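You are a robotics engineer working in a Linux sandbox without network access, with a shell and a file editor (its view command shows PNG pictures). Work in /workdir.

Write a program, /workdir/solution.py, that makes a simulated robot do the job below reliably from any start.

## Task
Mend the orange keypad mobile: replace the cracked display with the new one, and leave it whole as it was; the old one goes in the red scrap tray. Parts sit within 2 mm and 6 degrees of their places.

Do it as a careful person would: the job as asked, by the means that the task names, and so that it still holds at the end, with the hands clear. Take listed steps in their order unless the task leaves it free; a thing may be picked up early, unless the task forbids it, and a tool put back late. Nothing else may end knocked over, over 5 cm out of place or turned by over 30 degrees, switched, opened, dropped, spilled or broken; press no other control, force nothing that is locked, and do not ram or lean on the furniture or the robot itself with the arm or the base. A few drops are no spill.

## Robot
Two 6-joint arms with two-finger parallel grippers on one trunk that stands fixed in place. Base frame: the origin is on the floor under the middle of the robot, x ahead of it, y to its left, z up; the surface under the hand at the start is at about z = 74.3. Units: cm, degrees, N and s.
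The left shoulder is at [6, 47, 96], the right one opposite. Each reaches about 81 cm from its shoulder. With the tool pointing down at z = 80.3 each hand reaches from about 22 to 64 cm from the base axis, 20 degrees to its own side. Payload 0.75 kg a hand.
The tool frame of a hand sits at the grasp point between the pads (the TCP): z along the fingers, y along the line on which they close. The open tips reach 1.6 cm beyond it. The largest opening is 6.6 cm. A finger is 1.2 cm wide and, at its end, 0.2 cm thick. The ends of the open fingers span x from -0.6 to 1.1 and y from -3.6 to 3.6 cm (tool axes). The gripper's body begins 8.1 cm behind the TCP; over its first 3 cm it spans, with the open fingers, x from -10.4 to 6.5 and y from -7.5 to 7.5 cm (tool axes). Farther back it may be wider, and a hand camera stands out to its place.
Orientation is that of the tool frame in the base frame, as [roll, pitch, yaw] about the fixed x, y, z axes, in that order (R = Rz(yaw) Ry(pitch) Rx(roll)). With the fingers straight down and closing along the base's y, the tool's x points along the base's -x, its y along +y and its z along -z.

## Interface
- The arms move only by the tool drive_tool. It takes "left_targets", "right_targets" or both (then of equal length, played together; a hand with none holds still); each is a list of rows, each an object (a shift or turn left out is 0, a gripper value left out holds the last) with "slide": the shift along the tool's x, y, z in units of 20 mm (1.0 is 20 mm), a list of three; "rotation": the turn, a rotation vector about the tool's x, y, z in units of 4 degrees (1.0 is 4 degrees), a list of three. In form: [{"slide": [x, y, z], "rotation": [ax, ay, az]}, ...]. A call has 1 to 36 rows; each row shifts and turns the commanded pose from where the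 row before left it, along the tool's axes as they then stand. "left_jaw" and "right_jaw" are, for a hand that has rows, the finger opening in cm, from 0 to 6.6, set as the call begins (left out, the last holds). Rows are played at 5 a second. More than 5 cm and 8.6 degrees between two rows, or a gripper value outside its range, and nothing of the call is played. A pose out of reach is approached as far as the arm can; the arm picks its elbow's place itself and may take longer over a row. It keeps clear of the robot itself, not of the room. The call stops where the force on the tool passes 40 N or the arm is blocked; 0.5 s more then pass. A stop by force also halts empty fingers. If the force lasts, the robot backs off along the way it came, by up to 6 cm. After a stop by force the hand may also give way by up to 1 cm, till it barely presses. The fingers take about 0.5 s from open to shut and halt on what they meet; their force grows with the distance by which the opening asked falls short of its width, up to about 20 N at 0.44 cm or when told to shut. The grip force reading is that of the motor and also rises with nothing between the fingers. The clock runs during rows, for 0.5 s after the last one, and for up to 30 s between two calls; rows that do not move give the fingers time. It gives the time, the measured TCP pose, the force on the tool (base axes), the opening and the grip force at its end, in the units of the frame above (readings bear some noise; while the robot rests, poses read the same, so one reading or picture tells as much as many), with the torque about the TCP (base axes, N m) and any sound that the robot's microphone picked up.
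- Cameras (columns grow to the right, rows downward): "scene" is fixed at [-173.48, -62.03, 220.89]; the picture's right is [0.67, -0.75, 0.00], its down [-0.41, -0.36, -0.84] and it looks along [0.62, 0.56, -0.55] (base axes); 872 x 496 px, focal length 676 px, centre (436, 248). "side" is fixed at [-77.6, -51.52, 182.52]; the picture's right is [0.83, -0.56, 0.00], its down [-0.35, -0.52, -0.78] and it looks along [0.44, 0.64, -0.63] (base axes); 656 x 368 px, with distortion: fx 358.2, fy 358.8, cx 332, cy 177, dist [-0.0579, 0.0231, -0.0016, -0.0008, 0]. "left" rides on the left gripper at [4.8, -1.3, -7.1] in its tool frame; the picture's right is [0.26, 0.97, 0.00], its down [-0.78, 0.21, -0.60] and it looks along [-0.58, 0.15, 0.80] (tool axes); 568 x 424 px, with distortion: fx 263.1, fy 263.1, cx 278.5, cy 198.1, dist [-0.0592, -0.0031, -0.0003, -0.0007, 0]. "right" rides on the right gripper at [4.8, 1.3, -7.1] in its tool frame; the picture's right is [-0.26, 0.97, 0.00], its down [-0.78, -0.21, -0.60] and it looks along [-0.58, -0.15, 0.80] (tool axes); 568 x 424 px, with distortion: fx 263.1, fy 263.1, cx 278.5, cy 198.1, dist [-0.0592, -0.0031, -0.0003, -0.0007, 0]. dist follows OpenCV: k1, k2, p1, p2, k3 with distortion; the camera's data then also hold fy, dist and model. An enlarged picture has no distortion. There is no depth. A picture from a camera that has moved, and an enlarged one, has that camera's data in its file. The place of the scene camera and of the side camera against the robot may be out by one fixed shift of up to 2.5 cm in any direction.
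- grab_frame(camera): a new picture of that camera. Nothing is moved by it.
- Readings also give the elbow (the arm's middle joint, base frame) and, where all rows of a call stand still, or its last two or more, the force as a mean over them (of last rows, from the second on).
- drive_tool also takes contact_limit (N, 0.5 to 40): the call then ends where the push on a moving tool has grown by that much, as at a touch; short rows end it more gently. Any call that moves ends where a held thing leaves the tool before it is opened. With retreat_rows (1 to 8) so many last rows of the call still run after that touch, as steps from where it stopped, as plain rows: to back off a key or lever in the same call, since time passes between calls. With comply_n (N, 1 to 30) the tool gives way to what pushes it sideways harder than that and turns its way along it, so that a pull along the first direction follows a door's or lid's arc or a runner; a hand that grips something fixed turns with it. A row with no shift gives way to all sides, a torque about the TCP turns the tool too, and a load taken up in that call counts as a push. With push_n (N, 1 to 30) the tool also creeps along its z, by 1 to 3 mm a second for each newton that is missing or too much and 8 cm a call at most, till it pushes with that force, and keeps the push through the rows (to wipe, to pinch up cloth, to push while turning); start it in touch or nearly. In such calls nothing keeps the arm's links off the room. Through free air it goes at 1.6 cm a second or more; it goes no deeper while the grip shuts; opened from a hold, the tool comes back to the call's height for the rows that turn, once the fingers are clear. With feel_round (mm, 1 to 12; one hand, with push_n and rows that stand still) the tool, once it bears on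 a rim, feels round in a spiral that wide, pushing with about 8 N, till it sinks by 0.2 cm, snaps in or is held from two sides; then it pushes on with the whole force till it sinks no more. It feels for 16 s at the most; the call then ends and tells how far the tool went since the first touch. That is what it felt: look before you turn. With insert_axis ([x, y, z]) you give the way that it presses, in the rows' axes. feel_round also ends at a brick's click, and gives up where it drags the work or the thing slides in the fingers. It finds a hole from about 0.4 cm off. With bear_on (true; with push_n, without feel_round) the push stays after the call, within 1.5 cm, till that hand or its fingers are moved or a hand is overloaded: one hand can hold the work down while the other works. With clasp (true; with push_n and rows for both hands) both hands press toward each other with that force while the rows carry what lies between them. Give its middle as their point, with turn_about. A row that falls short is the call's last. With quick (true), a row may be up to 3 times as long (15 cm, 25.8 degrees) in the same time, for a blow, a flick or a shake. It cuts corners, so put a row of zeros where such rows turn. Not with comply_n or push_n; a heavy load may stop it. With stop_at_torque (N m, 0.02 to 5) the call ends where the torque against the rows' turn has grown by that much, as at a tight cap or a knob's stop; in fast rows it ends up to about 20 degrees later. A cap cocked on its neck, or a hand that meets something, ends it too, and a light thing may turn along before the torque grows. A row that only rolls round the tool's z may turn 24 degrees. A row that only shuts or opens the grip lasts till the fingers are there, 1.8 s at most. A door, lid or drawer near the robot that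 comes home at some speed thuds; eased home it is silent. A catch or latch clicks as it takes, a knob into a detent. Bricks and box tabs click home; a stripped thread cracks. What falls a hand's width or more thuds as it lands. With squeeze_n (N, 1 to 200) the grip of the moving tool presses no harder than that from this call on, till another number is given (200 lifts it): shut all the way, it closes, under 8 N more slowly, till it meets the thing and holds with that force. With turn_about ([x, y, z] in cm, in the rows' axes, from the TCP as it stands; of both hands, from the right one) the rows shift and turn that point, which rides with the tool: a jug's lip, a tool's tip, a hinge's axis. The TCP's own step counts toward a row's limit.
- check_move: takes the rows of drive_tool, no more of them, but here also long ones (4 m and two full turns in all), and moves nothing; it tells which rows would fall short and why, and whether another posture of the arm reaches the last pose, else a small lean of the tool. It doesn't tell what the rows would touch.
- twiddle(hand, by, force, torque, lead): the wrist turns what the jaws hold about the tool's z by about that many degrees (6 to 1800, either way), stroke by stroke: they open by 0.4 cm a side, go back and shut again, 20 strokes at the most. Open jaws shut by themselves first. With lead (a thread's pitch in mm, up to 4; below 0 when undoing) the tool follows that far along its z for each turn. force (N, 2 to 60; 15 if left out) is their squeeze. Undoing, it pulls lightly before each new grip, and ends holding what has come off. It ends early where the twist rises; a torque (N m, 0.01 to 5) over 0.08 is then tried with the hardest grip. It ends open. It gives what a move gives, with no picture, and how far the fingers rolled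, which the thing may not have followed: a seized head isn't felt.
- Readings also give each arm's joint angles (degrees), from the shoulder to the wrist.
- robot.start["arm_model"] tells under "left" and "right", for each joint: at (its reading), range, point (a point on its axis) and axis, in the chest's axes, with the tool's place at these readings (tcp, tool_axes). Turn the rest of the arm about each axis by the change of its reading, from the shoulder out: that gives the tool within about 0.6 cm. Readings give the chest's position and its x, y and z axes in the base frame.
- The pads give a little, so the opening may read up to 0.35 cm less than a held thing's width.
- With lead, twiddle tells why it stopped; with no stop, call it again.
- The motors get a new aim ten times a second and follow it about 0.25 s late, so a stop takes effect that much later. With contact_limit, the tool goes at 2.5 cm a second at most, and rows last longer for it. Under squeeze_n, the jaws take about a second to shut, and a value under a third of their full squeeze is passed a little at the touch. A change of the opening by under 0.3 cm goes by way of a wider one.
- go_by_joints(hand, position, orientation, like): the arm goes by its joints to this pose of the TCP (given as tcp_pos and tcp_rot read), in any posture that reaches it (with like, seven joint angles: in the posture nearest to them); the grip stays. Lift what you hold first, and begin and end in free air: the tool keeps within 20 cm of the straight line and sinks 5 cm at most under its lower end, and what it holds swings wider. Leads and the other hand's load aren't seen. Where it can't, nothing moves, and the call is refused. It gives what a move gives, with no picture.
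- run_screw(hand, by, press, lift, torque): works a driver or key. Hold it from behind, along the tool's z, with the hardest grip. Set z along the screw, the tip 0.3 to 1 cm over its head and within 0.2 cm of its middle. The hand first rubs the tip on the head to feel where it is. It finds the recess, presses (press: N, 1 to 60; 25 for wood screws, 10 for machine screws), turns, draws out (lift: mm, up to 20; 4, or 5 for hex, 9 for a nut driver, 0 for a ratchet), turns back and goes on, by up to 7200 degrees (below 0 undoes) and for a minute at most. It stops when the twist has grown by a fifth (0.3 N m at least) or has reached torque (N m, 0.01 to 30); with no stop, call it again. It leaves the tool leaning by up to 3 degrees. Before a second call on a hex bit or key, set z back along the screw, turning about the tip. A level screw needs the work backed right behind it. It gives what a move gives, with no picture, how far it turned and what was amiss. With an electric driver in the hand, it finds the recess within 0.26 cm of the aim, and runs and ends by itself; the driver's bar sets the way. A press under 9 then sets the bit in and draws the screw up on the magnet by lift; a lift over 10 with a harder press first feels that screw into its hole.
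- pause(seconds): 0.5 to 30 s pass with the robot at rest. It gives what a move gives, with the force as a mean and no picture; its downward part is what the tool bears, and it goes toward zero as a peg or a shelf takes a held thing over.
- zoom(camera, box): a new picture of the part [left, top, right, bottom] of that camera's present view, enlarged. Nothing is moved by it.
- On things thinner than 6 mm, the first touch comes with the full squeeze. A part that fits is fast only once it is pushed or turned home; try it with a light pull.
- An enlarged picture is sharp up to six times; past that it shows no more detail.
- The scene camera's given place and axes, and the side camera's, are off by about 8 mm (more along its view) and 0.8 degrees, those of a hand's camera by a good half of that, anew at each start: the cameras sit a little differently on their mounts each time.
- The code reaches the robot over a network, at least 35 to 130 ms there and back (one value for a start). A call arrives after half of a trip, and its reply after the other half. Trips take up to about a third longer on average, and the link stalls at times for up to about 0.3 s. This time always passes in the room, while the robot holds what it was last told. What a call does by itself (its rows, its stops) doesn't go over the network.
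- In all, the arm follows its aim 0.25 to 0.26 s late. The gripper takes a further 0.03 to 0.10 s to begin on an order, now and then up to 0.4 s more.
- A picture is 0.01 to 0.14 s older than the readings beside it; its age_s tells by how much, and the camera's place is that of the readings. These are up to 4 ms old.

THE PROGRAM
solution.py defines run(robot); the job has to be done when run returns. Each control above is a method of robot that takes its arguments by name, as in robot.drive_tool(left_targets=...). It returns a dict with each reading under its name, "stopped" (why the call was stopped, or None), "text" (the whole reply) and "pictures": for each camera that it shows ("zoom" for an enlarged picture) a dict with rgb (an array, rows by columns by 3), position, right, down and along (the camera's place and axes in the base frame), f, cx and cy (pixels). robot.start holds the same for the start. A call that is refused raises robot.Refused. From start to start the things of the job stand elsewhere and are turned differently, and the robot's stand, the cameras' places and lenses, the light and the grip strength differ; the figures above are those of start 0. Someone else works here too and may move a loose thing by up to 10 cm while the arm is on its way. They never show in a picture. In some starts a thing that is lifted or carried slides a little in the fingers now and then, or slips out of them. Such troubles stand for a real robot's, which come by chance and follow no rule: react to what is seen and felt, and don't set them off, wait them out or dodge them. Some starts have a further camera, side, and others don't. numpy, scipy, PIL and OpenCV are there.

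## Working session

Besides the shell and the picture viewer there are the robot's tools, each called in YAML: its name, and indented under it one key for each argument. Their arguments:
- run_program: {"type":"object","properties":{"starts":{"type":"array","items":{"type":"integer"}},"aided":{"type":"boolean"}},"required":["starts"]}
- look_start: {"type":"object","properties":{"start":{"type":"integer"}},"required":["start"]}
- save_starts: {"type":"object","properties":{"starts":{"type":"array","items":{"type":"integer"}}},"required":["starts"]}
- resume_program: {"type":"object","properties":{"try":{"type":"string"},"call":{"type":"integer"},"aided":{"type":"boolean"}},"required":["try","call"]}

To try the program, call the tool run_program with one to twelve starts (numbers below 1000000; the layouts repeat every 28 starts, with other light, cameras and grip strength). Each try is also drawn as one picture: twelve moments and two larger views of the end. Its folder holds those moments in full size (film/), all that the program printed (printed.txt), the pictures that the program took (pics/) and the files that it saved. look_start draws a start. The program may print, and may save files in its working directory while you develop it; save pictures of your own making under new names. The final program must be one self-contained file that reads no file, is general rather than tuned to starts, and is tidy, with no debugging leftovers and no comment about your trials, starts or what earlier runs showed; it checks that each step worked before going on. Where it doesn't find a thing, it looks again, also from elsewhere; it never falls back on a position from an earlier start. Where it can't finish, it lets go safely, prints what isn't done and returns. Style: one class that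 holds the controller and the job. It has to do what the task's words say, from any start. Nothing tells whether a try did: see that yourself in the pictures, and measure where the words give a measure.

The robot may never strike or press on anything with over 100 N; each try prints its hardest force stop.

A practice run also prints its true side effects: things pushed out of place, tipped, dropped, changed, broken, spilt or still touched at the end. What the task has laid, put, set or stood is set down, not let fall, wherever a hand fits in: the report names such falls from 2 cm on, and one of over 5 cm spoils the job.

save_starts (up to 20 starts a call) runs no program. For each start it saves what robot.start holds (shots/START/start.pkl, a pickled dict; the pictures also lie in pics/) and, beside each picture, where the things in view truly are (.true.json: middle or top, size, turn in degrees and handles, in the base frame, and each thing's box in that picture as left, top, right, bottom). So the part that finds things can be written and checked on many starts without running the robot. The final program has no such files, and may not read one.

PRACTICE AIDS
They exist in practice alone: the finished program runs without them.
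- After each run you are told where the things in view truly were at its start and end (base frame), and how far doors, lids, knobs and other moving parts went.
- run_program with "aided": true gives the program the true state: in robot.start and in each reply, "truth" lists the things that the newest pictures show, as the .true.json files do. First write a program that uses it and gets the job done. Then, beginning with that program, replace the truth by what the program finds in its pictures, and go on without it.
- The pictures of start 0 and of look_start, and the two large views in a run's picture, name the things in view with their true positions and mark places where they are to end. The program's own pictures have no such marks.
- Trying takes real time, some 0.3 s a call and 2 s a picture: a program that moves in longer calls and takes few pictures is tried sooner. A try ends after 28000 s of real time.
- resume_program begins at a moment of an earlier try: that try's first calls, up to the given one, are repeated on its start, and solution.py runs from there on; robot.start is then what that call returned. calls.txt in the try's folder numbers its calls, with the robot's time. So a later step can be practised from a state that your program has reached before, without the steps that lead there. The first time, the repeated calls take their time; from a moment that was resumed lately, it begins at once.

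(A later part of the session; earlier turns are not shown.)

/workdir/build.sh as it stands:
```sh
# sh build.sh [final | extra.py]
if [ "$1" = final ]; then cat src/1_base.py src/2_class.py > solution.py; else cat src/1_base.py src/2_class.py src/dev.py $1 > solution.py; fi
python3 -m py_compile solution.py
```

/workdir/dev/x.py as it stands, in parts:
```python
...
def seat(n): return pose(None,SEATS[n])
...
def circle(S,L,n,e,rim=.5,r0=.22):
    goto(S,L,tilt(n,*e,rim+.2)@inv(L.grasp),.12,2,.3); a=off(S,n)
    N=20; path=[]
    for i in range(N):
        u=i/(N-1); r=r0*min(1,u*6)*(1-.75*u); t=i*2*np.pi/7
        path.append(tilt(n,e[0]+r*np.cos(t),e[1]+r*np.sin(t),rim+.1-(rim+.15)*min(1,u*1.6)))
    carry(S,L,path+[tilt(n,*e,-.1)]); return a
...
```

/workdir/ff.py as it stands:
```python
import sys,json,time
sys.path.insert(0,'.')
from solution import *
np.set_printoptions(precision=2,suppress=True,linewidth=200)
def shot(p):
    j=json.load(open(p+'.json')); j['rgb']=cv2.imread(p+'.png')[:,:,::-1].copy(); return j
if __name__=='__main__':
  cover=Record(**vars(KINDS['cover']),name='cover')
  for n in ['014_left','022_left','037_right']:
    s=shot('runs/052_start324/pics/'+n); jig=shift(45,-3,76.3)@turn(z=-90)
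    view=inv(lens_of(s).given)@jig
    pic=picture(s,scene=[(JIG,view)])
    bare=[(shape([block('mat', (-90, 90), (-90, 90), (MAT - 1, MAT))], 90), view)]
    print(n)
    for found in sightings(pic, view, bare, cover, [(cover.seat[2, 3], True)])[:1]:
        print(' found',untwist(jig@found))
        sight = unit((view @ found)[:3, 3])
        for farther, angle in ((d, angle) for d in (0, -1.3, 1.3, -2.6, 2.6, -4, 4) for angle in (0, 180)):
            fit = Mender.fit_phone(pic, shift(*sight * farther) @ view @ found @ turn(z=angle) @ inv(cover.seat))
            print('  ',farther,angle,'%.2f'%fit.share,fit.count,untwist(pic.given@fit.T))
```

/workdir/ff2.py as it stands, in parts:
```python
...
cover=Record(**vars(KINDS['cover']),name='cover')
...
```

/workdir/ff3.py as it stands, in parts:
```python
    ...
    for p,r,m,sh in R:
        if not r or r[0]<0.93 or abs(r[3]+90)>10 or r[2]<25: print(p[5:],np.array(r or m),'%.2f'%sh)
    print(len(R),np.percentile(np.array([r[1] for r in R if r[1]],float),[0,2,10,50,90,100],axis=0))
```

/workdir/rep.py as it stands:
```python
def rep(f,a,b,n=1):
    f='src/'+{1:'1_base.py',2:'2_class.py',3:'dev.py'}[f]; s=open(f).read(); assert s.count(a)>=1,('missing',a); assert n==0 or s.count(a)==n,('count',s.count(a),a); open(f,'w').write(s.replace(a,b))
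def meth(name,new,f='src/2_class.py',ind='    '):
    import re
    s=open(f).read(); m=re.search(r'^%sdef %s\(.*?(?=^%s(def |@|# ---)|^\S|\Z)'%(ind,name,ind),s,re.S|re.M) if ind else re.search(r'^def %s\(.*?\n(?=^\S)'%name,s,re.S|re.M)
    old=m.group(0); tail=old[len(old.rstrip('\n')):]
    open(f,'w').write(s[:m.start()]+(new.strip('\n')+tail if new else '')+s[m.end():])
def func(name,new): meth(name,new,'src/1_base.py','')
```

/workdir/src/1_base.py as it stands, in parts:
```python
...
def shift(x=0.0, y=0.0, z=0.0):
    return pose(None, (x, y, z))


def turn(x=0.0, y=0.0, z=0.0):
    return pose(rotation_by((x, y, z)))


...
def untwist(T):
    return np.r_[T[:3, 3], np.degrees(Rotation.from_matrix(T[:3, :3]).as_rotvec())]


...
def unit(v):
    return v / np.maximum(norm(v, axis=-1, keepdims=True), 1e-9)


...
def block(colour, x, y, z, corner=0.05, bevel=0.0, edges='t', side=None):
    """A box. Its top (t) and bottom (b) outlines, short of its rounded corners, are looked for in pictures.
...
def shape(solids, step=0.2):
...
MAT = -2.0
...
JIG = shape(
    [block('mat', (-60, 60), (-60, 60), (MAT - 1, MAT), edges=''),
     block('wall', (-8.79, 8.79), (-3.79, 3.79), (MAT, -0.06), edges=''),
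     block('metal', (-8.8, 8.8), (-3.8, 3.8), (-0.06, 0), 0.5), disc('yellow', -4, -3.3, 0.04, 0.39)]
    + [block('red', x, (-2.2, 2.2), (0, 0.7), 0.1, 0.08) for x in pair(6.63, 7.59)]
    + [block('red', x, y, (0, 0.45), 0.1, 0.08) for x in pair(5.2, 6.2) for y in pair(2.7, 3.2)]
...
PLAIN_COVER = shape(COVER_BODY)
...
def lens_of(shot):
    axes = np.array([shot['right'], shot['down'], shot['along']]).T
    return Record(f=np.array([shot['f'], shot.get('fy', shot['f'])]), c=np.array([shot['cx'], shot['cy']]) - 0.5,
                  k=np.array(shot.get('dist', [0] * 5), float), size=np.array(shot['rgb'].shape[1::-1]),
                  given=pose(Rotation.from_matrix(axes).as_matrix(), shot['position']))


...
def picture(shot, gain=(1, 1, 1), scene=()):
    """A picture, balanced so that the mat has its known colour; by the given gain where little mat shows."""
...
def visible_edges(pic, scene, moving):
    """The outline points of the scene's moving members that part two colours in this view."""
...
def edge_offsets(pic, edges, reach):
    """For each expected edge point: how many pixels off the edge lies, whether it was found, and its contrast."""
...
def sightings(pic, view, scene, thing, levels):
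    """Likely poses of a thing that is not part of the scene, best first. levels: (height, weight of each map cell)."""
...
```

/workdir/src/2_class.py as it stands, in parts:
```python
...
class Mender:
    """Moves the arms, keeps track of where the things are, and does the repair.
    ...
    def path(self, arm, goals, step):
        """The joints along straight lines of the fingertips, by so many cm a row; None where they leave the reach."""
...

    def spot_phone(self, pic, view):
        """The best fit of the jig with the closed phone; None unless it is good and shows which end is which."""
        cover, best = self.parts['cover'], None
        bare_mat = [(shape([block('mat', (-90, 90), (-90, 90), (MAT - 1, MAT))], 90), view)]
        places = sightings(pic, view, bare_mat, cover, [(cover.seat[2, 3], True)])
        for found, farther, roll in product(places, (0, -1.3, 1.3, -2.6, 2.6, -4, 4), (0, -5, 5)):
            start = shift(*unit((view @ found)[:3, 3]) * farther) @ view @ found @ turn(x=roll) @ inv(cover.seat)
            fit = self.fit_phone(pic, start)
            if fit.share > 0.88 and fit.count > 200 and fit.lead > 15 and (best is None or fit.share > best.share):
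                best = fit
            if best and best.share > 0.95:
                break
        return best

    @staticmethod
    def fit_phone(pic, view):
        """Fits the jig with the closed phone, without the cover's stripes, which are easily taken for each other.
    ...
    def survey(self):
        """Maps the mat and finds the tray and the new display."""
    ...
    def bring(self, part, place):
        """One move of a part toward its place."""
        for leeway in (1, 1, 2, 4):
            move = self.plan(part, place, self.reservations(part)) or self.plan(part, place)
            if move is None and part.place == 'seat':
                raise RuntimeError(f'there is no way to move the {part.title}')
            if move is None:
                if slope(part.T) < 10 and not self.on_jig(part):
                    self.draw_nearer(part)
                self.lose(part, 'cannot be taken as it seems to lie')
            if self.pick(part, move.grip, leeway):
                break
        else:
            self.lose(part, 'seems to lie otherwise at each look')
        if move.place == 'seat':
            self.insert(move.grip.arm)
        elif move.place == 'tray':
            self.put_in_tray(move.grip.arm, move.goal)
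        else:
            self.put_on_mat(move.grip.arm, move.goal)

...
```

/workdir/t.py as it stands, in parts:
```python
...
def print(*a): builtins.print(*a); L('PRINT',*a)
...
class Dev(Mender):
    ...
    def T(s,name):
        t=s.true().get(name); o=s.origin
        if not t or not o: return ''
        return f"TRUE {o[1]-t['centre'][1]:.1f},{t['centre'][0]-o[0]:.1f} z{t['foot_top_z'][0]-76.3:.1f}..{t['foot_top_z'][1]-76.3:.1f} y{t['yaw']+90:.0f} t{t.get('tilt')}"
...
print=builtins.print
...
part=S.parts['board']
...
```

```bash
cd /workdir && cat > ff4.py <<'E'
from ff2 import *
t=[]
for p in ['052_start327/pics/026_right','052_start324/pics/014_left','050_start305/pics/013_left','041_start50/pics/013_left']:
    s=shot('runs/'+p); jig=shift(45,0,76.3)@turn(z=-90)
    view=inv(lens_of(s).given)@jig
    pic=picture(s,scene=[(JIG,view)])
    n=[]
    def fp(pic,v):
        f=Mender.fit_phone(pic,v); n.append(f); return f
    Mender.spot_phone(Record(parts={'cover':cover},fit_phone=fp),pic,view)
    im=np.clip(pic.rgb,0,255).astype(np.uint8)
    if not n: t.append(cv2.resize(im,(660,660))); continue
    f=max(n,key=lambda f:f.share); print(p,f.share,untwist(pic.given@f.T@turn(z=90)))
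    e=visible_edges(pic,[(JIG,f.T),(PLAIN_COVER,f.T@cover.seat)],[0,1]); r,found,_=edge_offsets(pic,e,2)
    c=np.clip(e.uv.mean(0).astype(int)-110,0,None); im=cv2.resize(np.pad(im,((0,200),(0,200),(0,0)))[c[1]:c[1]+220,c[0]:c[0]+220],None,fx=3,fy=3,interpolation=cv2.INTER_CUBIC)
    for uv,g in zip(e.uv,found&(abs(r)<1)): cv2.circle(im,tuple(int(v) for v in ((uv-c+.5)*3-.5).round()),1,(0,255,0) if g else (255,0,255),-1)
    t.append(im)
cv2.imwrite('/tmp/a.png',np.vstack([np.hstack(t[:2]),np.hstack(t[2:])])[:,:,::-1])
E
python3 ff4.py
```

```text
052_start327/pics/026_right 0.8600823045267489 [44.94 -0.64 75.82 -0.69 -0.23 -1.  ]
052_start324/pics/014_left 0.7974947807933194 [50.86 -4.41 76.34  2.97 -1.86  0.5 ]
050_start305/pics/013_left 0.779559118236473 [44.63  4.26 75.71  1.64  1.14 -3.16]
```

View /tmp/a.png

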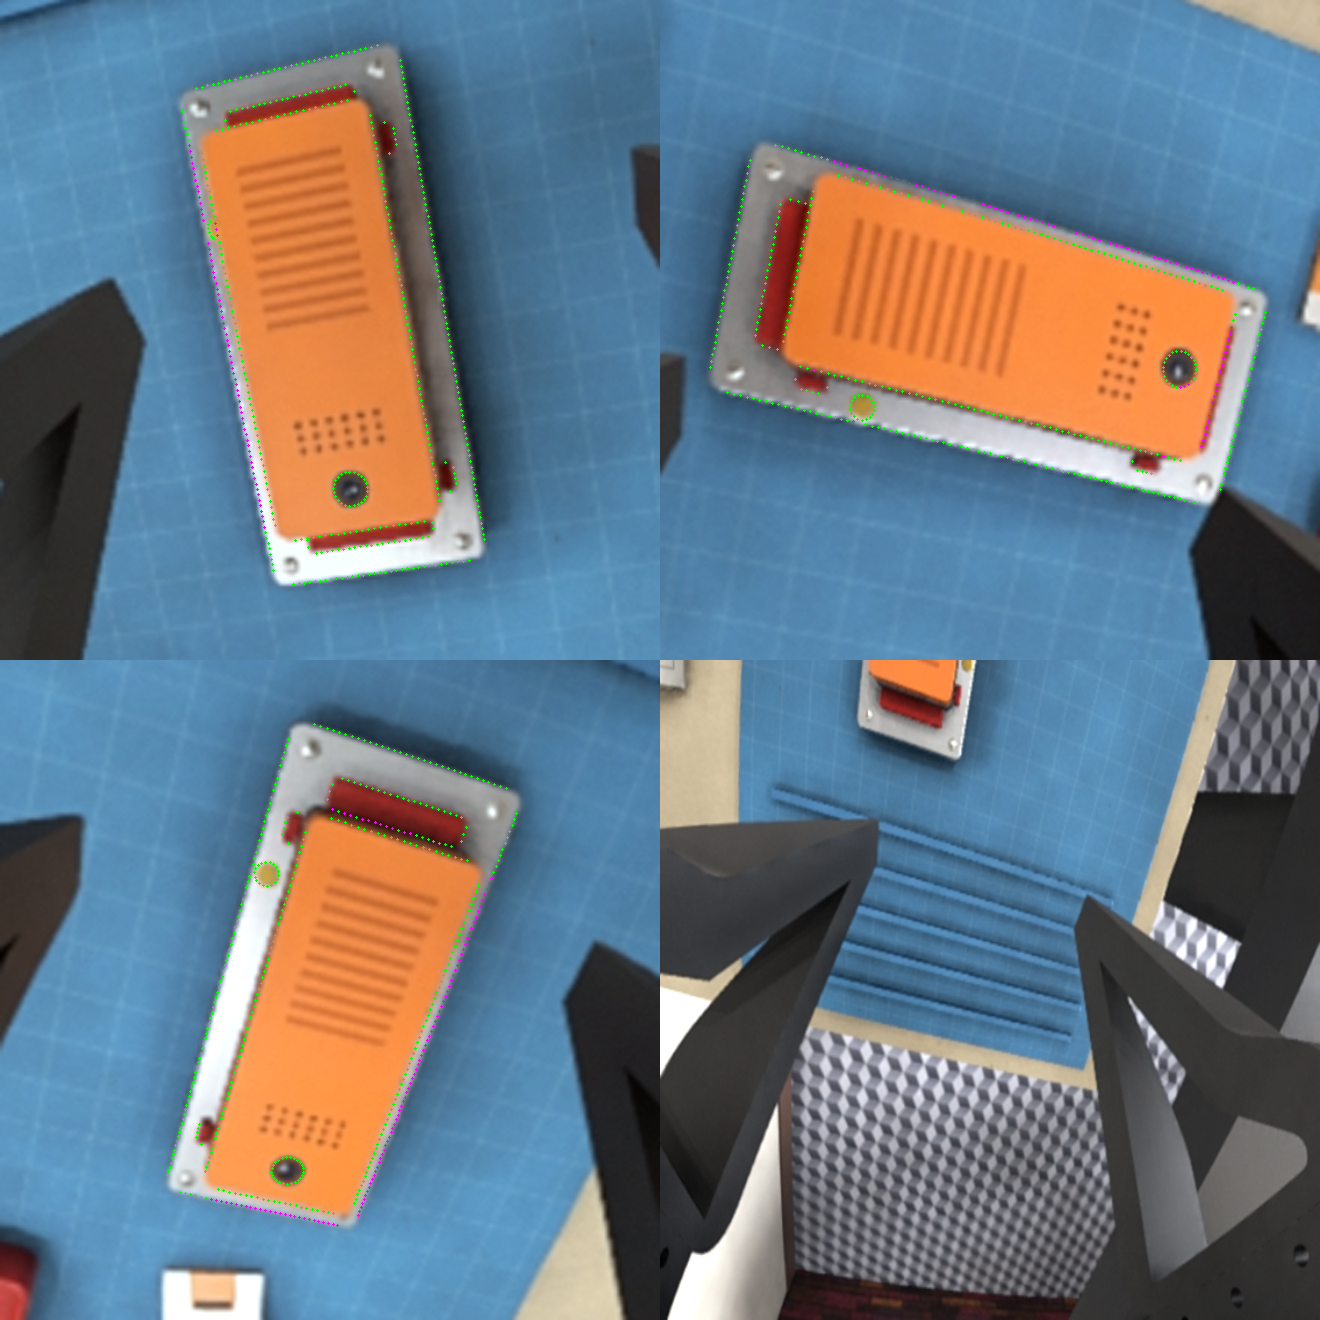

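```bash
cd /workdir && python3 - <<'E'
from rep import *
meth('spot_phone','''
    def spot_phone(self, pic, view):
        """The best fit of the jig with the closed phone; None unless it is good and shows which end is which."""
        cover, best = self.parts['cover'], None
        bare_mat = [(shape([block('mat', (-90, 90), (-90, 90), (MAT - 1, MAT))], 90), view)]
        places = sightings(pic, view, bare_mat, cover, [(cover.seat[2, 3], True)])
        for found, farther in product(places, (0, -1.3, 1.3, -2.6, 2.6, -4, 4)):
            fit = self.fit_phone(pic, shift(*unit((view @ found)[:3, 3]) * farther) @ view @ found @ inv(cover.seat))
            if fit.share > 0.75 and fit.count > 200 and fit.lead > 15 and (best is None or fit.share > best.share):
                best = fit
            if best and best.share > 0.95:
                break
        return best
''')
rep(2,"""            if move is None and part.place == 'seat':
                raise""","""            if move is None and part.place == 'seat':
                self.survey()
                raise""")
E
sh build.sh final; sed -i 's/if not r or r\[0\]<0.93 or/if sh>0.3 and (not r or r[0]<0.8) or r and (/; s/or r\[2\]<25: print/or r[2]<25): print/' ff3.py; time OMP_NUM_THREADS=1 python3 ff3.py
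```

```text
052_start324/pics/014_left [  0.8  379.    41.   -89.45   7.     0.91   0.92] 0.92
050_start305/pics/013_left [  0.78 389.    43.   -93.17   7.     0.87   0.84] 0.84
042_start196/pics/020_left [  0.98 246.    19.   -90.77   1.     0.26   0.54] 0.54
041_start50/pics/013_left [] 0.73
041_start50/pics/021_left [] 0.77
041_start50/pics/029_left [] 0.80
041_start50/pics/037_left [  1.   280.    17.   -89.88   4.     0.51   0.71] 0.71
189 [[  0.78 246.    17.   -94.38   1.     0.25   0.02]
 [  0.82 306.    27.6  -93.7    1.     0.26   0.07]
 [  0.86 382.    33.   -92.72   1.     0.26   0.53]
 [  0.99 455.    38.   -90.05   1.     0.29   0.73]
 [  1.   496.    43.   -87.7    7.     0.91   0.83]
 [  1.   503.    80.   -85.09  21.     2.38   0.98]]
real	0m55.085s
user	1m44.346s
sys	0m3.465s
```

```bash
cd /workdir && sh build.sh final && awk 'length>120' solution.py; cp solution.py final_v2.py; diff final_v1.py final_v2.py | grep -c '^[<>]'
```

```text
51
```

run_program:
  starts: [324,328,329,330,331,332,333,334,335,336,337,338]

```text
start 324: the program ran to its end; ended at 593 s after 596 calls; force stops 0; side effects: none; picture: runs/053_start324/film.png
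truly, at the start (base frame, cm): new display middle [55.8, -19.8, 74.6], turned -91.0 degrees; front shell middle [50.0, -6.0, 76.9], turned -90.0 degrees; grey middle frame middle [50.0, -6.0, 77.3], turned -90.0 degrees; orange back cover middle [50.0, -6.0, 78.2], turned -90.0 degrees; red scrap tray top [44.1, -25.9, 74.7], turned -90.0 degrees; red scrap tray middle [44.1, -25.9, 75.5], turned -90.0 degrees; white spray pump middle [33.5, -44.3, 78.7], turned -90.0 degrees; yellow cloth middle [51.0, -47.5, 75.5]
truly, at the end (base frame, cm): new display middle [50.0, -9.2, 76.9], turned -91.0 degrees; front shell middle [50.0, -6.0, 76.9], turned -90.0 degrees; grey middle frame middle [50.0, -6.0, 77.3], turned -90.0 degrees; orange back cover middle [50.0, -6.0, 78.2], turned -90.0 degrees; cracked display middle [44.0, -26.0, 75.0], turned -90.0 degrees; red scrap tray top [44.1, -25.9, 74.7], turned -90.0 degrees; white spray pump middle [33.5, -44.3, 78.7], turned -90.0 degrees; red scrap tray middle [44.1, -25.9, 75.5], turned -90.0 degrees; yellow cloth middle [51.0, -47.5, 75.5]
The new display is in, the phone is closed and the cracked display lies in the tray.

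start 328: the program ran to its end; ended at 635 s after 642 calls; force stops 0; side effects: none; picture: runs/053_start328/film.png
truly, at the start (base frame, cm): new display middle [49.2, -14.7, 74.9], turned -53.0 degrees; front shell middle [45.0, -1.0, 76.9], turned -90.0 degrees; grey middle frame middle [45.0, -1.0, 77.3], turned -90.0 degrees; orange back cover middle [45.0, -1.0, 78.2], turned -90.0 degrees; red scrap tray top [32.0, -21.0, 74.7], turned -93.0 degrees; white spray pump middle [28.5, -39.3, 78.7], turned -90.0 degrees; red scrap tray middle [32.0, -21.0, 75.5], turned -93.0 degrees; yellow cloth middle [46.0, -42.5, 75.5]; phone repair leaflet middle [74.2, -0.8, 87.3], turned -97.0 degrees
truly, at the end (base frame, cm): new display middle [45.0, -4.2, 76.9], turned -90.0 degrees; blue main board middle [45.0, -1.0, 77.4], turned -90.0 degrees; green phone battery middle [45.1, 1.9, 77.8], turned -90.0 degrees; black speaker box middle [45.0, -4.4, 77.8], turned -90.0 degrees; camera module middle [45.0, -6.2, 77.8], turned -90.0 degrees; front shell middle [45.0, -1.0, 76.9], turned -90.0 degrees; grey middle frame middle [45.0, -1.0, 77.3], turned -90.0 degrees; orange back cover middle [45.0, -1.0, 78.2], turned -90.0 degrees; cracked display middle [32.0, -21.0, 75.0], turned -93.0 degrees; red scrap tray top [31.7, -21.0, 74.7], turned -93.0 degrees; white spray pump middle [28.5, -39.3, 78.7], turned -90.0 degrees; red scrap tray middle [31.7, -21.0, 75.5], turned -93.0 degrees; yellow cloth middle [46.0, -42.5, 75.5]
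The new display is in, the phone is closed and the cracked display lies in the tray.

start 329: the program ran to its end; ended at 670 s after 664 calls; force stops 0; side effects: none; picture: runs/053_start329/film.png
truly, at the start (base frame, cm): new display middle [57.7, -18.9, 74.6], turned -57.0 degrees; front shell middle [50.0, -6.0, 76.9], turned -90.0 degrees; grey middle frame middle [50.0, -6.0, 77.3], turned -90.0 degrees; orange back cover middle [50.0, -6.0, 78.2], turned -90.0 degrees; red scrap tray top [43.0, -26.9, 74.7], turned 95.0 degrees; white spray pump middle [33.5, -44.3, 78.7], turned -90.0 degrees; red scrap tray middle [43.0, -26.9, 75.5], turned 95.0 degrees; yellow cloth middle [51.0, -47.5, 75.5]
truly, at the end (base frame, cm): new display middle [50.0, -9.2, 76.9], turned -90.0 degrees; front shell middle [50.0, -6.0, 76.9], turned -90.0 degrees; grey middle frame middle [50.0, -6.0, 77.3], turned -90.0 degrees; orange back cover middle [50.0, -6.0, 78.2], turned -90.0 degrees; cracked display middle [43.0, -27.0, 75.0], turned -84.0 degrees; red scrap tray top [43.0, -26.9, 74.7], turned 95.0 degrees; white spray pump middle [33.5, -44.3, 78.7], turned -90.0 degrees; red scrap tray middle [43.0, -26.9, 75.5], turned 95.0 degrees; yellow cloth middle [51.0, -47.5, 75.5]
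The new display is in, the phone is closed and the cracked display lies in the tray.

start 330: the program ran to its end; ended at 723 s after 714 calls; force stops 0; side effects: none; picture: runs/053_start330/film.png
truly, at the start (base frame, cm): new display middle [52.9, -28.4, 75.1], turned -90.0 degrees; front shell middle [50.0, -6.0, 76.9], turned -90.0 degrees; grey middle frame middle [50.0, -6.0, 77.3], turned -90.0 degrees; orange back cover middle [50.0, -6.0, 78.2], turned -90.0 degrees; red scrap tray top [37.0, -26.0, 74.7], turned -93.0 degrees; red scrap tray middle [37.0, -26.0, 75.5], turned -93.0 degrees; white spray pump middle [33.5, -44.3, 78.7], turned -90.0 degrees; yellow cloth middle [51.0, -47.5, 75.5]
truly, at the end (base frame, cm): new display middle [50.0, -9.3, 76.9], turned -90.0 degrees; front shell middle [50.0, -6.0, 76.9], turned -90.0 degrees; grey middle frame middle [50.0, -6.0, 77.3], turned -90.0 degrees; orange back cover middle [50.0, -6.0, 78.2], turned -90.0 degrees; cracked display middle [37.1, -26.0, 75.0], turned -93.0 degrees; red scrap tray top [36.8, -26.0, 74.7], turned -93.0 degrees; white spray pump middle [33.5, -44.3, 78.7], turned -90.0 degrees; red scrap tray middle [36.8, -26.0, 75.5], turned -93.0 degrees; yellow cloth middle [51.0, -47.5, 75.5]
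The new display is in, the phone is closed and the cracked display lies in the tray.

start 331: the program ran to its end; ended at 581 s after 538 calls; force stops 0; side effects: none; picture: runs/053_start331/film.png
truly, at the start (base frame, cm): new display middle [49.1, 0.2, 74.6], turned -82.0 degrees; front shell middle [45.0, 14.0, 76.9], turned -90.0 degrees; grey middle frame middle [45.0, 14.0, 77.3], turned -90.0 degrees; orange back cover middle [45.0, 14.0, 78.2], turned -90.0 degrees; red scrap tray top [32.0, -6.0, 74.7], turned -93.0 degrees; white spray pump middle [28.5, -24.3, 78.7], turned -90.0 degrees; red scrap tray middle [32.0, -6.0, 75.5], turned -93.0 degrees; yellow cloth middle [46.0, -27.5, 75.5]; phone repair leaflet middle [73.5, 16.9, 87.3], turned -89.0 degrees
truly, at the end (base frame, cm): new display middle [45.0, 10.8, 76.9], turned -90.0 degrees; blue main board middle [45.0, 14.0, 77.4], turned -90.0 degrees; green phone battery middle [45.0, 16.9, 77.8], turned -90.0 degrees; black speaker box middle [45.0, 10.6, 77.8], turned -90.0 degrees; camera module middle [45.0, 8.8, 77.8], turned -90.0 degrees; front shell middle [45.0, 14.0, 76.9], turned -90.0 degrees; grey middle frame middle [45.0, 14.0, 77.3], turned -90.0 degrees; orange back cover middle [45.0, 14.0, 78.2], turned -90.0 degrees; cracked display middle [31.9, -5.8, 75.0], turned -93.0 degrees; red scrap tray top [31.9, -6.0, 74.7], turned -93.0 degrees; white spray pump middle [28.5, -24.3, 78.7], turned -90.0 degrees; yellow cloth middle [46.0, -27.5, 75.5]; red scrap tray middle [31.9, -6.0, 75.5], turned -93.0 degrees; white tray middle [67.8, -38.0, 75.5], turned -90.0 degrees
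The new display is in, the phone is closed and the cracked display lies in the tray.

start 332: the program ran to its end; ended at 689 s after 685 calls; force stops 1, the hardest at 40 N; side effects: none; picture: runs/053_start332/film.png
truly, at the start (base frame, cm): new display middle [50.7, -21.9, 75.1], turned -99.0 degrees; front shell middle [45.0, -6.0, 76.9], turned -90.0 degrees; grey middle frame middle [45.0, -6.0, 77.3], turned -90.0 degrees; orange back cover middle [45.0, -6.0, 78.2], turned -90.0 degrees; red scrap tray top [32.0, -26.0, 74.7], turned -93.0 degrees; white spray pump middle [28.5, -44.3, 78.7], turned -90.0 degrees; yellow cloth middle [46.0, -47.5, 75.5]; red scrap tray middle [32.0, -26.0, 75.5], turned -93.0 degrees; white tray middle [67.8, -58.0, 75.5], turned -90.0 degrees; phone repair leaflet middle [74.2, -16.5, 87.3], turned -94.0 degrees
truly, at the end (base frame, cm): new display middle [45.0, -9.2, 76.9], turned -90.0 degrees; front shell middle [45.0, -6.0, 76.9], turned -90.0 degrees; grey middle frame middle [45.0, -6.0, 77.3], turned -90.0 degrees; orange back cover middle [45.0, -6.0, 78.2], turned -90.0 degrees; cracked display middle [32.1, -25.9, 75.0], turned -94.0 degrees; red scrap tray top [31.8, -26.0, 74.7], turned -93.0 degrees; white spray pump middle [28.5, -44.3, 78.7], turned -90.0 degrees; red scrap tray middle [31.8, -26.0, 75.5], turned -93.0 degrees; yellow cloth middle [46.0, -47.5, 75.5]
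Trying again: the right arm was stopped.
The new display is in, the phone is closed and the cracked display lies in the tray.

start 333: the program ran to its end; ended at 671 s after 608 calls; force stops 0; side effects: none; picture: runs/053_start333/film.png
truly, at the start (base frame, cm): new display middle [44.7, -12.2, 75.2], turned -78.0 degrees; front shell middle [45.0, 4.0, 76.9], turned -90.0 degrees; grey middle frame middle [45.0, 4.0, 77.3], turned -90.0 degrees; orange back cover middle [45.0, 4.0, 78.2], turned -90.0 degrees; red scrap tray top [32.0, -16.0, 74.7], turned -93.0 degrees; red scrap tray middle [32.0, -16.0, 75.5], turned -93.0 degrees; white spray pump middle [28.5, -34.3, 78.7], turned -90.0 degrees; yellow cloth middle [46.0, -37.5, 75.5]; phone repair leaflet middle [73.8, 9.4, 87.3], turned -84.0 degrees
truly, at the end (base frame, cm): blue main board middle [45.0, 4.0, 77.4], turned -90.0 degrees; green phone battery middle [45.0, 6.9, 77.8], turned -90.0 degrees; black speaker box middle [45.0, 0.6, 77.8], turned -91.0 degrees; camera module middle [45.0, -1.2, 77.8], turned -90.0 degrees; front shell middle [45.0, 4.0, 76.9], turned -90.0 degrees; grey middle frame middle [45.0, 4.0, 77.3], turned -90.0 degrees; orange back cover middle [45.0, 4.0, 78.2], turned -90.0 degrees; cracked display middle [32.1, -15.8, 75.0], turned -93.0 degrees; red scrap tray top [31.9, -16.0, 74.7], turned -93.0 degrees; white spray pump middle [28.5, -34.3, 78.7], turned -90.0 degrees; yellow cloth middle [46.0, -37.5, 75.5]; red scrap tray middle [31.9, -16.0, 75.5], turned -93.0 degrees
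The new display is in, the phone is closed and the cracked display lies in the tray.

start 334: the program ran to its end; ended at 783 s after 742 calls; force stops 0; side effects: none; picture: runs/053_start334/film.png
truly, at the start (base frame, cm): new display middle [37.4, -14.3, 74.6], turned -73.0 degrees; front shell middle [45.0, -6.0, 76.9], turned -90.0 degrees; grey middle frame middle [45.0, -6.0, 77.3], turned -90.0 degrees; orange back cover middle [45.0, -6.0, 78.2], turned -90.0 degrees; red scrap tray top [32.0, -26.0, 74.7], turned -93.0 degrees; red scrap tray middle [32.0, -26.0, 75.5], turned -93.0 degrees; white spray pump middle [28.5, -44.3, 78.7], turned -90.0 degrees; yellow cloth middle [46.0, -47.5, 75.5]; phone repair leaflet middle [73.5, -2.9, 87.3], turned -98.0 degrees
truly, at the end (base frame, cm): new display middle [45.0, -9.2, 76.9], turned -90.0 degrees; front shell middle [45.0, -6.0, 76.9], turned -90.0 degrees; grey middle frame middle [45.0, -6.0, 77.3], turned -90.0 degrees; orange back cover middle [45.0, -6.0, 78.2], turned -90.0 degrees; cracked display middle [32.0, -25.9, 75.0], turned -93.0 degrees; red scrap tray top [31.8, -26.0, 74.7], turned -93.0 degrees; white spray pump middle [28.5, -44.3, 78.7], turned -90.0 degrees; red scrap tray middle [31.8, -26.0, 75.5], turned -93.0 degrees; yellow cloth middle [46.0, -47.5, 75.5]
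Trying again: the camera module is not where it was.
The new display is in, the phone is closed and the cracked display lies in the tray.

start 335: the program ran to its end; ended at 736 s after 709 calls; force stops 0; side effects: none; picture: runs/053_start335/film.png
truly, at the start (base frame, cm): new display middle [44.8, -18.3, 75.1], turned -82.0 degrees; front shell middle [45.0, 4.0, 76.9], turned -90.0 degrees; grey middle frame middle [45.0, 4.0, 77.3], turned -90.0 degrees; orange back cover middle [45.0, 4.0, 78.2], turned -90.0 degrees; red scrap tray top [32.0, -16.0, 74.7], turned -93.0 degrees; white spray pump middle [28.5, -34.3, 78.7], turned -90.0 degrees; red scrap tray middle [32.0, -16.0, 75.5], turned -93.0 degrees; yellow cloth middle [46.0, -37.5, 75.5]
truly, at the end (base frame, cm): new display middle [45.0, 0.8, 76.9], turned -90.0 degrees; blue main board middle [45.0, 4.0, 77.4], turned -90.0 degrees; green phone battery middle [45.0, 6.9, 77.8], turned -90.0 degrees; black speaker box middle [45.0, 0.6, 77.8], turned -90.0 degrees; camera module middle [44.9, -1.2, 77.8], turned -90.0 degrees; front shell middle [45.0, 4.0, 76.9], turned -90.0 degrees; grey middle frame middle [45.0, 4.0, 77.3], turned -90.0 degrees; orange back cover middle [45.0, 4.0, 78.2], turned -90.0 degrees; cracked display middle [32.1, -15.9, 75.0], turned -93.0 degrees; red scrap tray top [31.9, -16.0, 74.7], turned -93.0 degrees; white spray pump middle [28.5, -34.3, 78.7], turned -90.0 degrees; yellow cloth middle [46.0, -37.5, 75.5]; red scrap tray middle [31.9, -16.0, 75.5], turned -93.0 degrees
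Trying again: the back cover slipped out of the fingers.
The new display is in, the phone is closed and the cracked display lies in the tray.

start 336: the program ran to its end; ended at 662 s after 635 calls; force stops 0; side effects: none; picture: runs/053_start336/film.png
truly, at the start (base frame, cm): new display middle [51.1, -11.9, 75.1], turned -89.0 degrees; front shell middle [45.0, 4.0, 76.9], turned -90.0 degrees; grey middle frame middle [45.0, 4.0, 77.3], turned -90.0 degrees; orange back cover middle [45.0, 4.0, 78.2], turned -90.0 degrees; red scrap tray top [38.8, -16.1, 74.7], turned 89.0 degrees; white spray pump middle [28.5, -34.3, 78.7], turned -90.0 degrees; red scrap tray middle [38.8, -16.1, 75.5], turned 89.0 degrees; yellow cloth middle [46.0, -37.5, 75.5]; phone repair leaflet middle [71.2, -4.8, 87.3], turned -91.0 degrees; white tray middle [67.8, -48.0, 75.5], turned -90.0 degrees
truly, at the end (base frame, cm): new display middle [45.0, 0.8, 76.9], turned -90.0 degrees; blue main board middle [45.0, 4.0, 77.4], turned -90.0 degrees; green phone battery middle [45.0, 6.9, 77.8], turned -90.0 degrees; black speaker box middle [45.0, 0.6, 77.8], turned -91.0 degrees; camera module middle [45.0, -1.2, 77.8], turned -89.0 degrees; front shell middle [45.0, 4.0, 76.9], turned -90.0 degrees; grey middle frame middle [45.0, 4.0, 77.3], turned -90.0 degrees; orange back cover middle [45.0, 4.0, 78.2], turned -90.0 degrees; cracked display middle [38.5, -16.2, 75.0], turned -91.0 degrees; red scrap tray top [38.5, -16.1, 74.7], turned 89.0 degrees; white spray pump middle [28.5, -34.3, 78.7], turned -90.0 degrees; yellow cloth middle [46.0, -37.5, 75.5]; red scrap tray middle [38.5, -16.1, 75.5], turned 89.0 degrees
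Trying again: the speaker is not where it was.
The new display is in, the phone is closed and the cracked display lies in the tray.

start 337: the program ran to its end; ended at 712 s after 618 calls; force stops 0; side effects: none; picture: runs/053_start337/film.png
truly, at the start (base frame, cm): new display middle [53.0, -8.8, 74.6], turned -72.0 degrees; front shell middle [45.0, 4.0, 76.9], turned -90.0 degrees; grey middle frame middle [45.0, 4.0, 77.3], turned -90.0 degrees; orange back cover middle [45.0, 4.0, 78.2], turned -90.0 degrees; red scrap tray top [32.0, -16.0, 74.7], turned -93.0 degrees; red scrap tray middle [32.0, -16.0, 75.5], turned -93.0 degrees; white spray pump middle [28.5, -34.3, 78.7], turned -90.0 degrees; yellow cloth middle [46.0, -37.5, 75.5]; phone repair leaflet middle [73.6, 2.6, 87.3], turned -81.0 degrees
truly, at the end (base frame, cm): new display middle [45.0, 0.8, 76.9], turned -90.0 degrees; blue main board middle [45.0, 4.0, 77.4], turned -90.0 degrees; green phone battery middle [45.0, 6.9, 77.8], turned -90.0 degrees; black speaker box middle [45.0, 0.6, 77.8], turned -90.0 degrees; camera module middle [44.9, -1.2, 77.8], turned -90.0 degrees; front shell middle [45.0, 4.0, 76.9], turned -90.0 degrees; grey middle frame middle [45.0, 4.0, 77.3], turned -90.0 degrees; orange back cover middle [45.0, 4.0, 78.2], turned -90.0 degrees; cracked display middle [31.9, -16.0, 75.0], turned -93.0 degrees; red scrap tray top [32.0, -16.0, 74.7], turned -93.0 degrees; white spray pump middle [28.5, -34.3, 78.7], turned -90.0 degrees; yellow cloth middle [46.0, -37.5, 75.5]; red scrap tray middle [32.0, -16.0, 75.5], turned -93.0 degrees
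Trying again: the cracked display does not come free by itself.
The new display is in, the phone is closed and the cracked display lies in the tray.

start 338: the program ran to its end; ended at 698 s after 639 calls; force stops 0; side effects: none; picture: runs/053_start338/film.png
truly, at the start (base frame, cm): new display middle [48.3, -10.1, 74.6], turned -93.0 degrees; front shell middle [45.0, 4.0, 76.9], turned -90.0 degrees; grey middle frame middle [45.0, 4.0, 77.3], turned -90.0 degrees; orange back cover middle [45.0, 4.0, 78.2], turned -90.0 degrees; red scrap tray top [32.0, -16.0, 74.7], turned -93.0 degrees; red scrap tray middle [32.0, -16.0, 75.5], turned -93.0 degrees; white spray pump middle [28.5, -34.3, 78.7], turned -90.0 degrees; yellow cloth middle [46.0, -37.5, 75.5]
truly, at the end (base frame, cm): new display middle [45.0, 0.8, 76.9], turned -90.0 degrees; blue main board middle [45.0, 4.0, 77.4], turned -90.0 degrees; green phone battery middle [45.0, 6.9, 77.8], turned -90.0 degrees; black speaker box middle [45.0, 0.6, 77.8], turned -90.0 degrees; camera module middle [45.0, -1.2, 77.8], turned -90.0 degrees; front shell middle [45.0, 4.0, 76.9], turned -90.0 degrees; grey middle frame middle [45.0, 4.0, 77.3], turned -90.0 degrees; orange back cover middle [45.0, 4.0, 78.2], turned -90.0 degrees; cracked display middle [32.0, -16.0, 75.0], turned -93.0 degrees; red scrap tray top [31.9, -16.0, 74.7], turned -93.0 degrees; white spray pump middle [28.5, -34.3, 78.7], turned -90.0 degrees; yellow cloth middle [46.0, -37.5, 75.5]; red scrap tray middle [31.9, -16.0, 75.5], turned -93.0 degrees
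The new display is in, the phone is closed and the cracked display lies in the tray.
```

```bash
cd /workdir && grep -n -i -v -E "^[0-9]+ [0-9.]+ s [a-z_]+$" runs/053_start332/calls.txt runs/053_start337/calls.txt | cut -c1-300 | head; python3 - <<'E'
import re
for s in (332,337):
    calls=[l.split() for l in open(f'/workdir/runs/053_start{s}/calls.txt') if re.match(r'\d+ ',l)]
    code=''.join({'zoom':'z','grab_frame':'f','go_by_joints':'J'}.get(c[3],'.') for c in calls)
    print(s); print('\n'.join(f'{i+1:4d} '+code[i:i+100] for i in range(0,len(code),100)))
E
```

```text
332
   1 J.J.J..z.zfJ.f.J..z.zfJ.fJ.fzzJ.fzJ.fJ.f.J.f.J.z..............z..zf....zJ.z..............z...zf....z
 101 J.z...........z..zf........zJ.z............z..zf....zJ.z.............z..zf....zJ.z........J..JJ.z...
 201 ...............z.zf........zJ.z.............z..z.f.z........zJ.fz........z..zz........z.............
 301 .........z..zJ.zJ.zJ.fz...................z..zf..zz.................z..zJ.zJ.zJ.fz.........z..zf.zz.
 401 ...........z..zJ.z...........J.fz...............z..zz...............z..zJ.zJ.zJ.fz............z..zzf
 501 ..........z..zJ.zJ.zJ.fz...........z....zz..........z.................z..zJ.fz......................
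 601 ........z.....zz.........z..zJ.zJ.zJ.fz..........z..zf.zz..........z..zJ.z.........J.
337
   1 J.J.J..z.zfJ.f.J...z.zfJ.fJ.fzzJ.fzJ.f.J.fJ.fJ.z...............z..zf....zJ.z............z..zf......z
 101 J.z...........z..zf.....zJ.z........z..zf.......zJ.z.............z..zf.......zJ.z...........z..zf...
 201 .....zJ.z..................z....J.J.z............z..z.f.z......zJ..fz..........z..zf......zJ..fz....
 301 .....z..zz........z..zJ.z.J.zJ.fz...............z..zf.zz..............z..zJ.zJ.zJ.fz..........z..zf.
 401 zz............z..zJ.z.........J.fz.............z...zz.............z..zJ.z.J.z.J.fz.............z..zz
 501 .............z..zJ.zJ.zJ.fz...........z.....zz.......z..zJ.zJ.zJ.fz...........z..zf.zz...........z..
 601 zJ.z............J.
```

```bash
cd /workdir && sed -n '180,199p' runs/053_start332/calls.txt | tr '\n' '|'; echo; sed -n '205,240p' runs/053_start337/calls.txt | tr '\n' '|'; cat > picat.py <<'E'
import sys,glob,os,cv2,numpy as np,re
t=[]
for a in sys.argv[1:]:
    d,ns=a.split(':'); d='runs/'+d
    calls=[l.split()[-1] for l in open(d+'/calls.txt') if re.match(r'\d+ ',l)]
    pics=sorted([p for p in glob.glob(d+'/pics/*.png') if not os.path.basename(p).startswith('000')],key=lambda p:int(os.path.basename(p).split('_')[0]))
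    idx=np.cumsum([c in('zoom','grab_frame') for c in calls])-1
    for n in map(int,ns.split(',')):
        im=cv2.resize(cv2.imread(pics[idx[n-1]]),(440,328)); cv2.putText(im,f'{d[5:]} call {n}',(4,18),0,.5,(0,255,255),1); t.append(im)
while len(t)%3: t.append(t[0]*0)
cv2.imwrite('/tmp/a.png',np.vstack([np.hstack(t[i:i+3]) for i in range(0,len(t),3)]))
E
python3 picat.py 053_start332:182,197,216 053_start337:209,228,237
```

```text
180 214.7 s go_by_joints|181 217.4 s drive_tool|182 217.5 s zoom|183 218.4 s drive_tool|184 219.6 s drive_tool|185 220.4 s drive_tool|186 221.2 s drive_tool|187 222.0 s drive_tool|188 222.8 s drive_tool|189 223.6 s drive_tool|190 224.4 s drive_tool|191 225.7 s go_by_joints|192 227.1 s drive_tool|193 228.9 s drive_tool|194 229.7 s go_by_joints|195 230.6 s go_by_joints|196 231.8 s drive_tool|197 231.9 s zoom|198 232.8 s drive_tool|199 234.2 s drive_tool|
205 249.4 s drive_tool|206 249.6 s zoom|207 250.6 s go_by_joints|208 253.0 s drive_tool|209 253.1 s zoom|210 254.5 s drive_tool|211 256.1 s drive_tool|212 256.9 s drive_tool|213 257.8 s drive_tool|214 258.6 s drive_tool|215 259.5 s drive_tool|216 260.3 s drive_tool|217 261.2 s drive_tool|218 262.0 s drive_tool|219 263.7 s drive_tool|220 264.5 s drive_tool|221 265.5 s drive_tool|222 266.4 s drive_tool|223 267.2 s drive_tool|224 268.1 s drive_tool|225 268.9 s drive_tool|226 269.8 s drive_tool|227 270.7 s drive_tool|228 270.8 s zoom|229 272.3 s drive_tool|230 274.1 s drive_tool|231 275.4 s drive_tool|232 276.6 s drive_tool|233 277.5 s go_by_joints|234 281.2 s drive_tool|235 282.1 s go_by_joints|236 286.9 s drive_tool|237 287.1 s zoom|238 288.4 s drive_tool|239 289.7 s drive_tool|240 290.6 s drive_tool|
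```

View /tmp/a.png

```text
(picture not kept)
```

```bash
cd /workdir && cmp solution.py final_v2.py && sh build.sh && echo dev built
```

```text
dev built
```

run_program:
  starts: [332,337]
  aided: true

```text
start 332: the program ran to its end; ended at 622 s after 588 calls; force stops 0; side effects: none; picture: runs/054_start332/film.png
truly, at the start (base frame, cm): new display middle [50.7, -21.9, 75.1], turned -99.0 degrees; front shell middle [45.0, -6.0, 76.9], turned -90.0 degrees; grey middle frame middle [45.0, -6.0, 77.3], turned -90.0 degrees; orange back cover middle [45.0, -6.0, 78.2], turned -90.0 degrees; red scrap tray top [32.0, -26.0, 74.7], turned -93.0 degrees; white spray pump middle [28.5, -44.3, 78.7], turned -90.0 degrees; yellow cloth middle [46.0, -47.5, 75.5]; red scrap tray middle [32.0, -26.0, 75.5], turned -93.0 degrees; white tray middle [67.8, -58.0, 75.5], turned -90.0 degrees; phone repair leaflet middle [74.2, -16.5, 87.3], turned -94.0 degrees
truly, at the end (base frame, cm): new display middle [45.0, -9.2, 76.9], turned -90.0 degrees; front shell middle [45.0, -6.0, 76.9], turned -90.0 degrees; grey middle frame middle [45.0, -6.0, 77.3], turned -90.0 degrees; orange back cover middle [45.0, -6.0, 78.2], turned -90.0 degrees; cracked display middle [32.2, -25.9, 75.0], turned -93.0 degrees; red scrap tray top [32.1, -26.0, 74.7], turned -93.0 degrees; white spray pump middle [28.5, -44.3, 78.7], turned -90.0 degrees; red scrap tray middle [32.1, -26.0, 75.5], turned -93.0 degrees; yellow cloth middle [46.0, -47.5, 75.5]
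The new display is in, the phone is closed and the cracked display lies in the tray.

start 337: the program ran to its end; ended at 753 s after 658 calls; force stops 0; side effects: none; picture: runs/054_start337/film.png
truly, at the start (base frame, cm): new display middle [53.0, -8.8, 74.6], turned -72.0 degrees; front shell middle [45.0, 4.0, 76.9], turned -90.0 degrees; grey middle frame middle [45.0, 4.0, 77.3], turned -90.0 degrees; orange back cover middle [45.0, 4.0, 78.2], turned -90.0 degrees; red scrap tray top [32.0, -16.0, 74.7], turned -93.0 degrees; red scrap tray middle [32.0, -16.0, 75.5], turned -93.0 degrees; white spray pump middle [28.5, -34.3, 78.7], turned -90.0 degrees; yellow cloth middle [46.0, -37.5, 75.5]; phone repair leaflet middle [73.6, 2.6, 87.3], turned -81.0 degrees
truly, at the end (base frame, cm): new display middle [45.0, 0.8, 76.9], turned -90.0 degrees; blue main board middle [45.0, 4.0, 77.4], turned -90.0 degrees; green phone battery middle [45.0, 6.9, 77.8], turned -90.0 degrees; black speaker box middle [45.0, 0.6, 77.8], turned -90.0 degrees; camera module middle [45.0, -1.2, 77.8], turned -91.0 degrees; front shell middle [45.0, 4.0, 76.9], turned -90.0 degrees; grey middle frame middle [45.0, 4.0, 77.3], turned -90.0 degrees; orange back cover middle [45.0, 4.0, 78.2], turned -90.0 degrees; cracked display middle [32.1, -15.8, 75.0], turned -93.0 degrees; red scrap tray top [31.8, -16.0, 74.7], turned -93.0 degrees; white spray pump middle [28.5, -34.3, 78.7], turned -90.0 degrees; yellow cloth middle [46.0, -37.5, 75.5]; red scrap tray middle [31.8, -16.0, 75.5], turned -93.0 degrees
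Trying again: the cracked display does not come free by itself.
The new display is in, the phone is closed and the cracked display lies in the tray.
```

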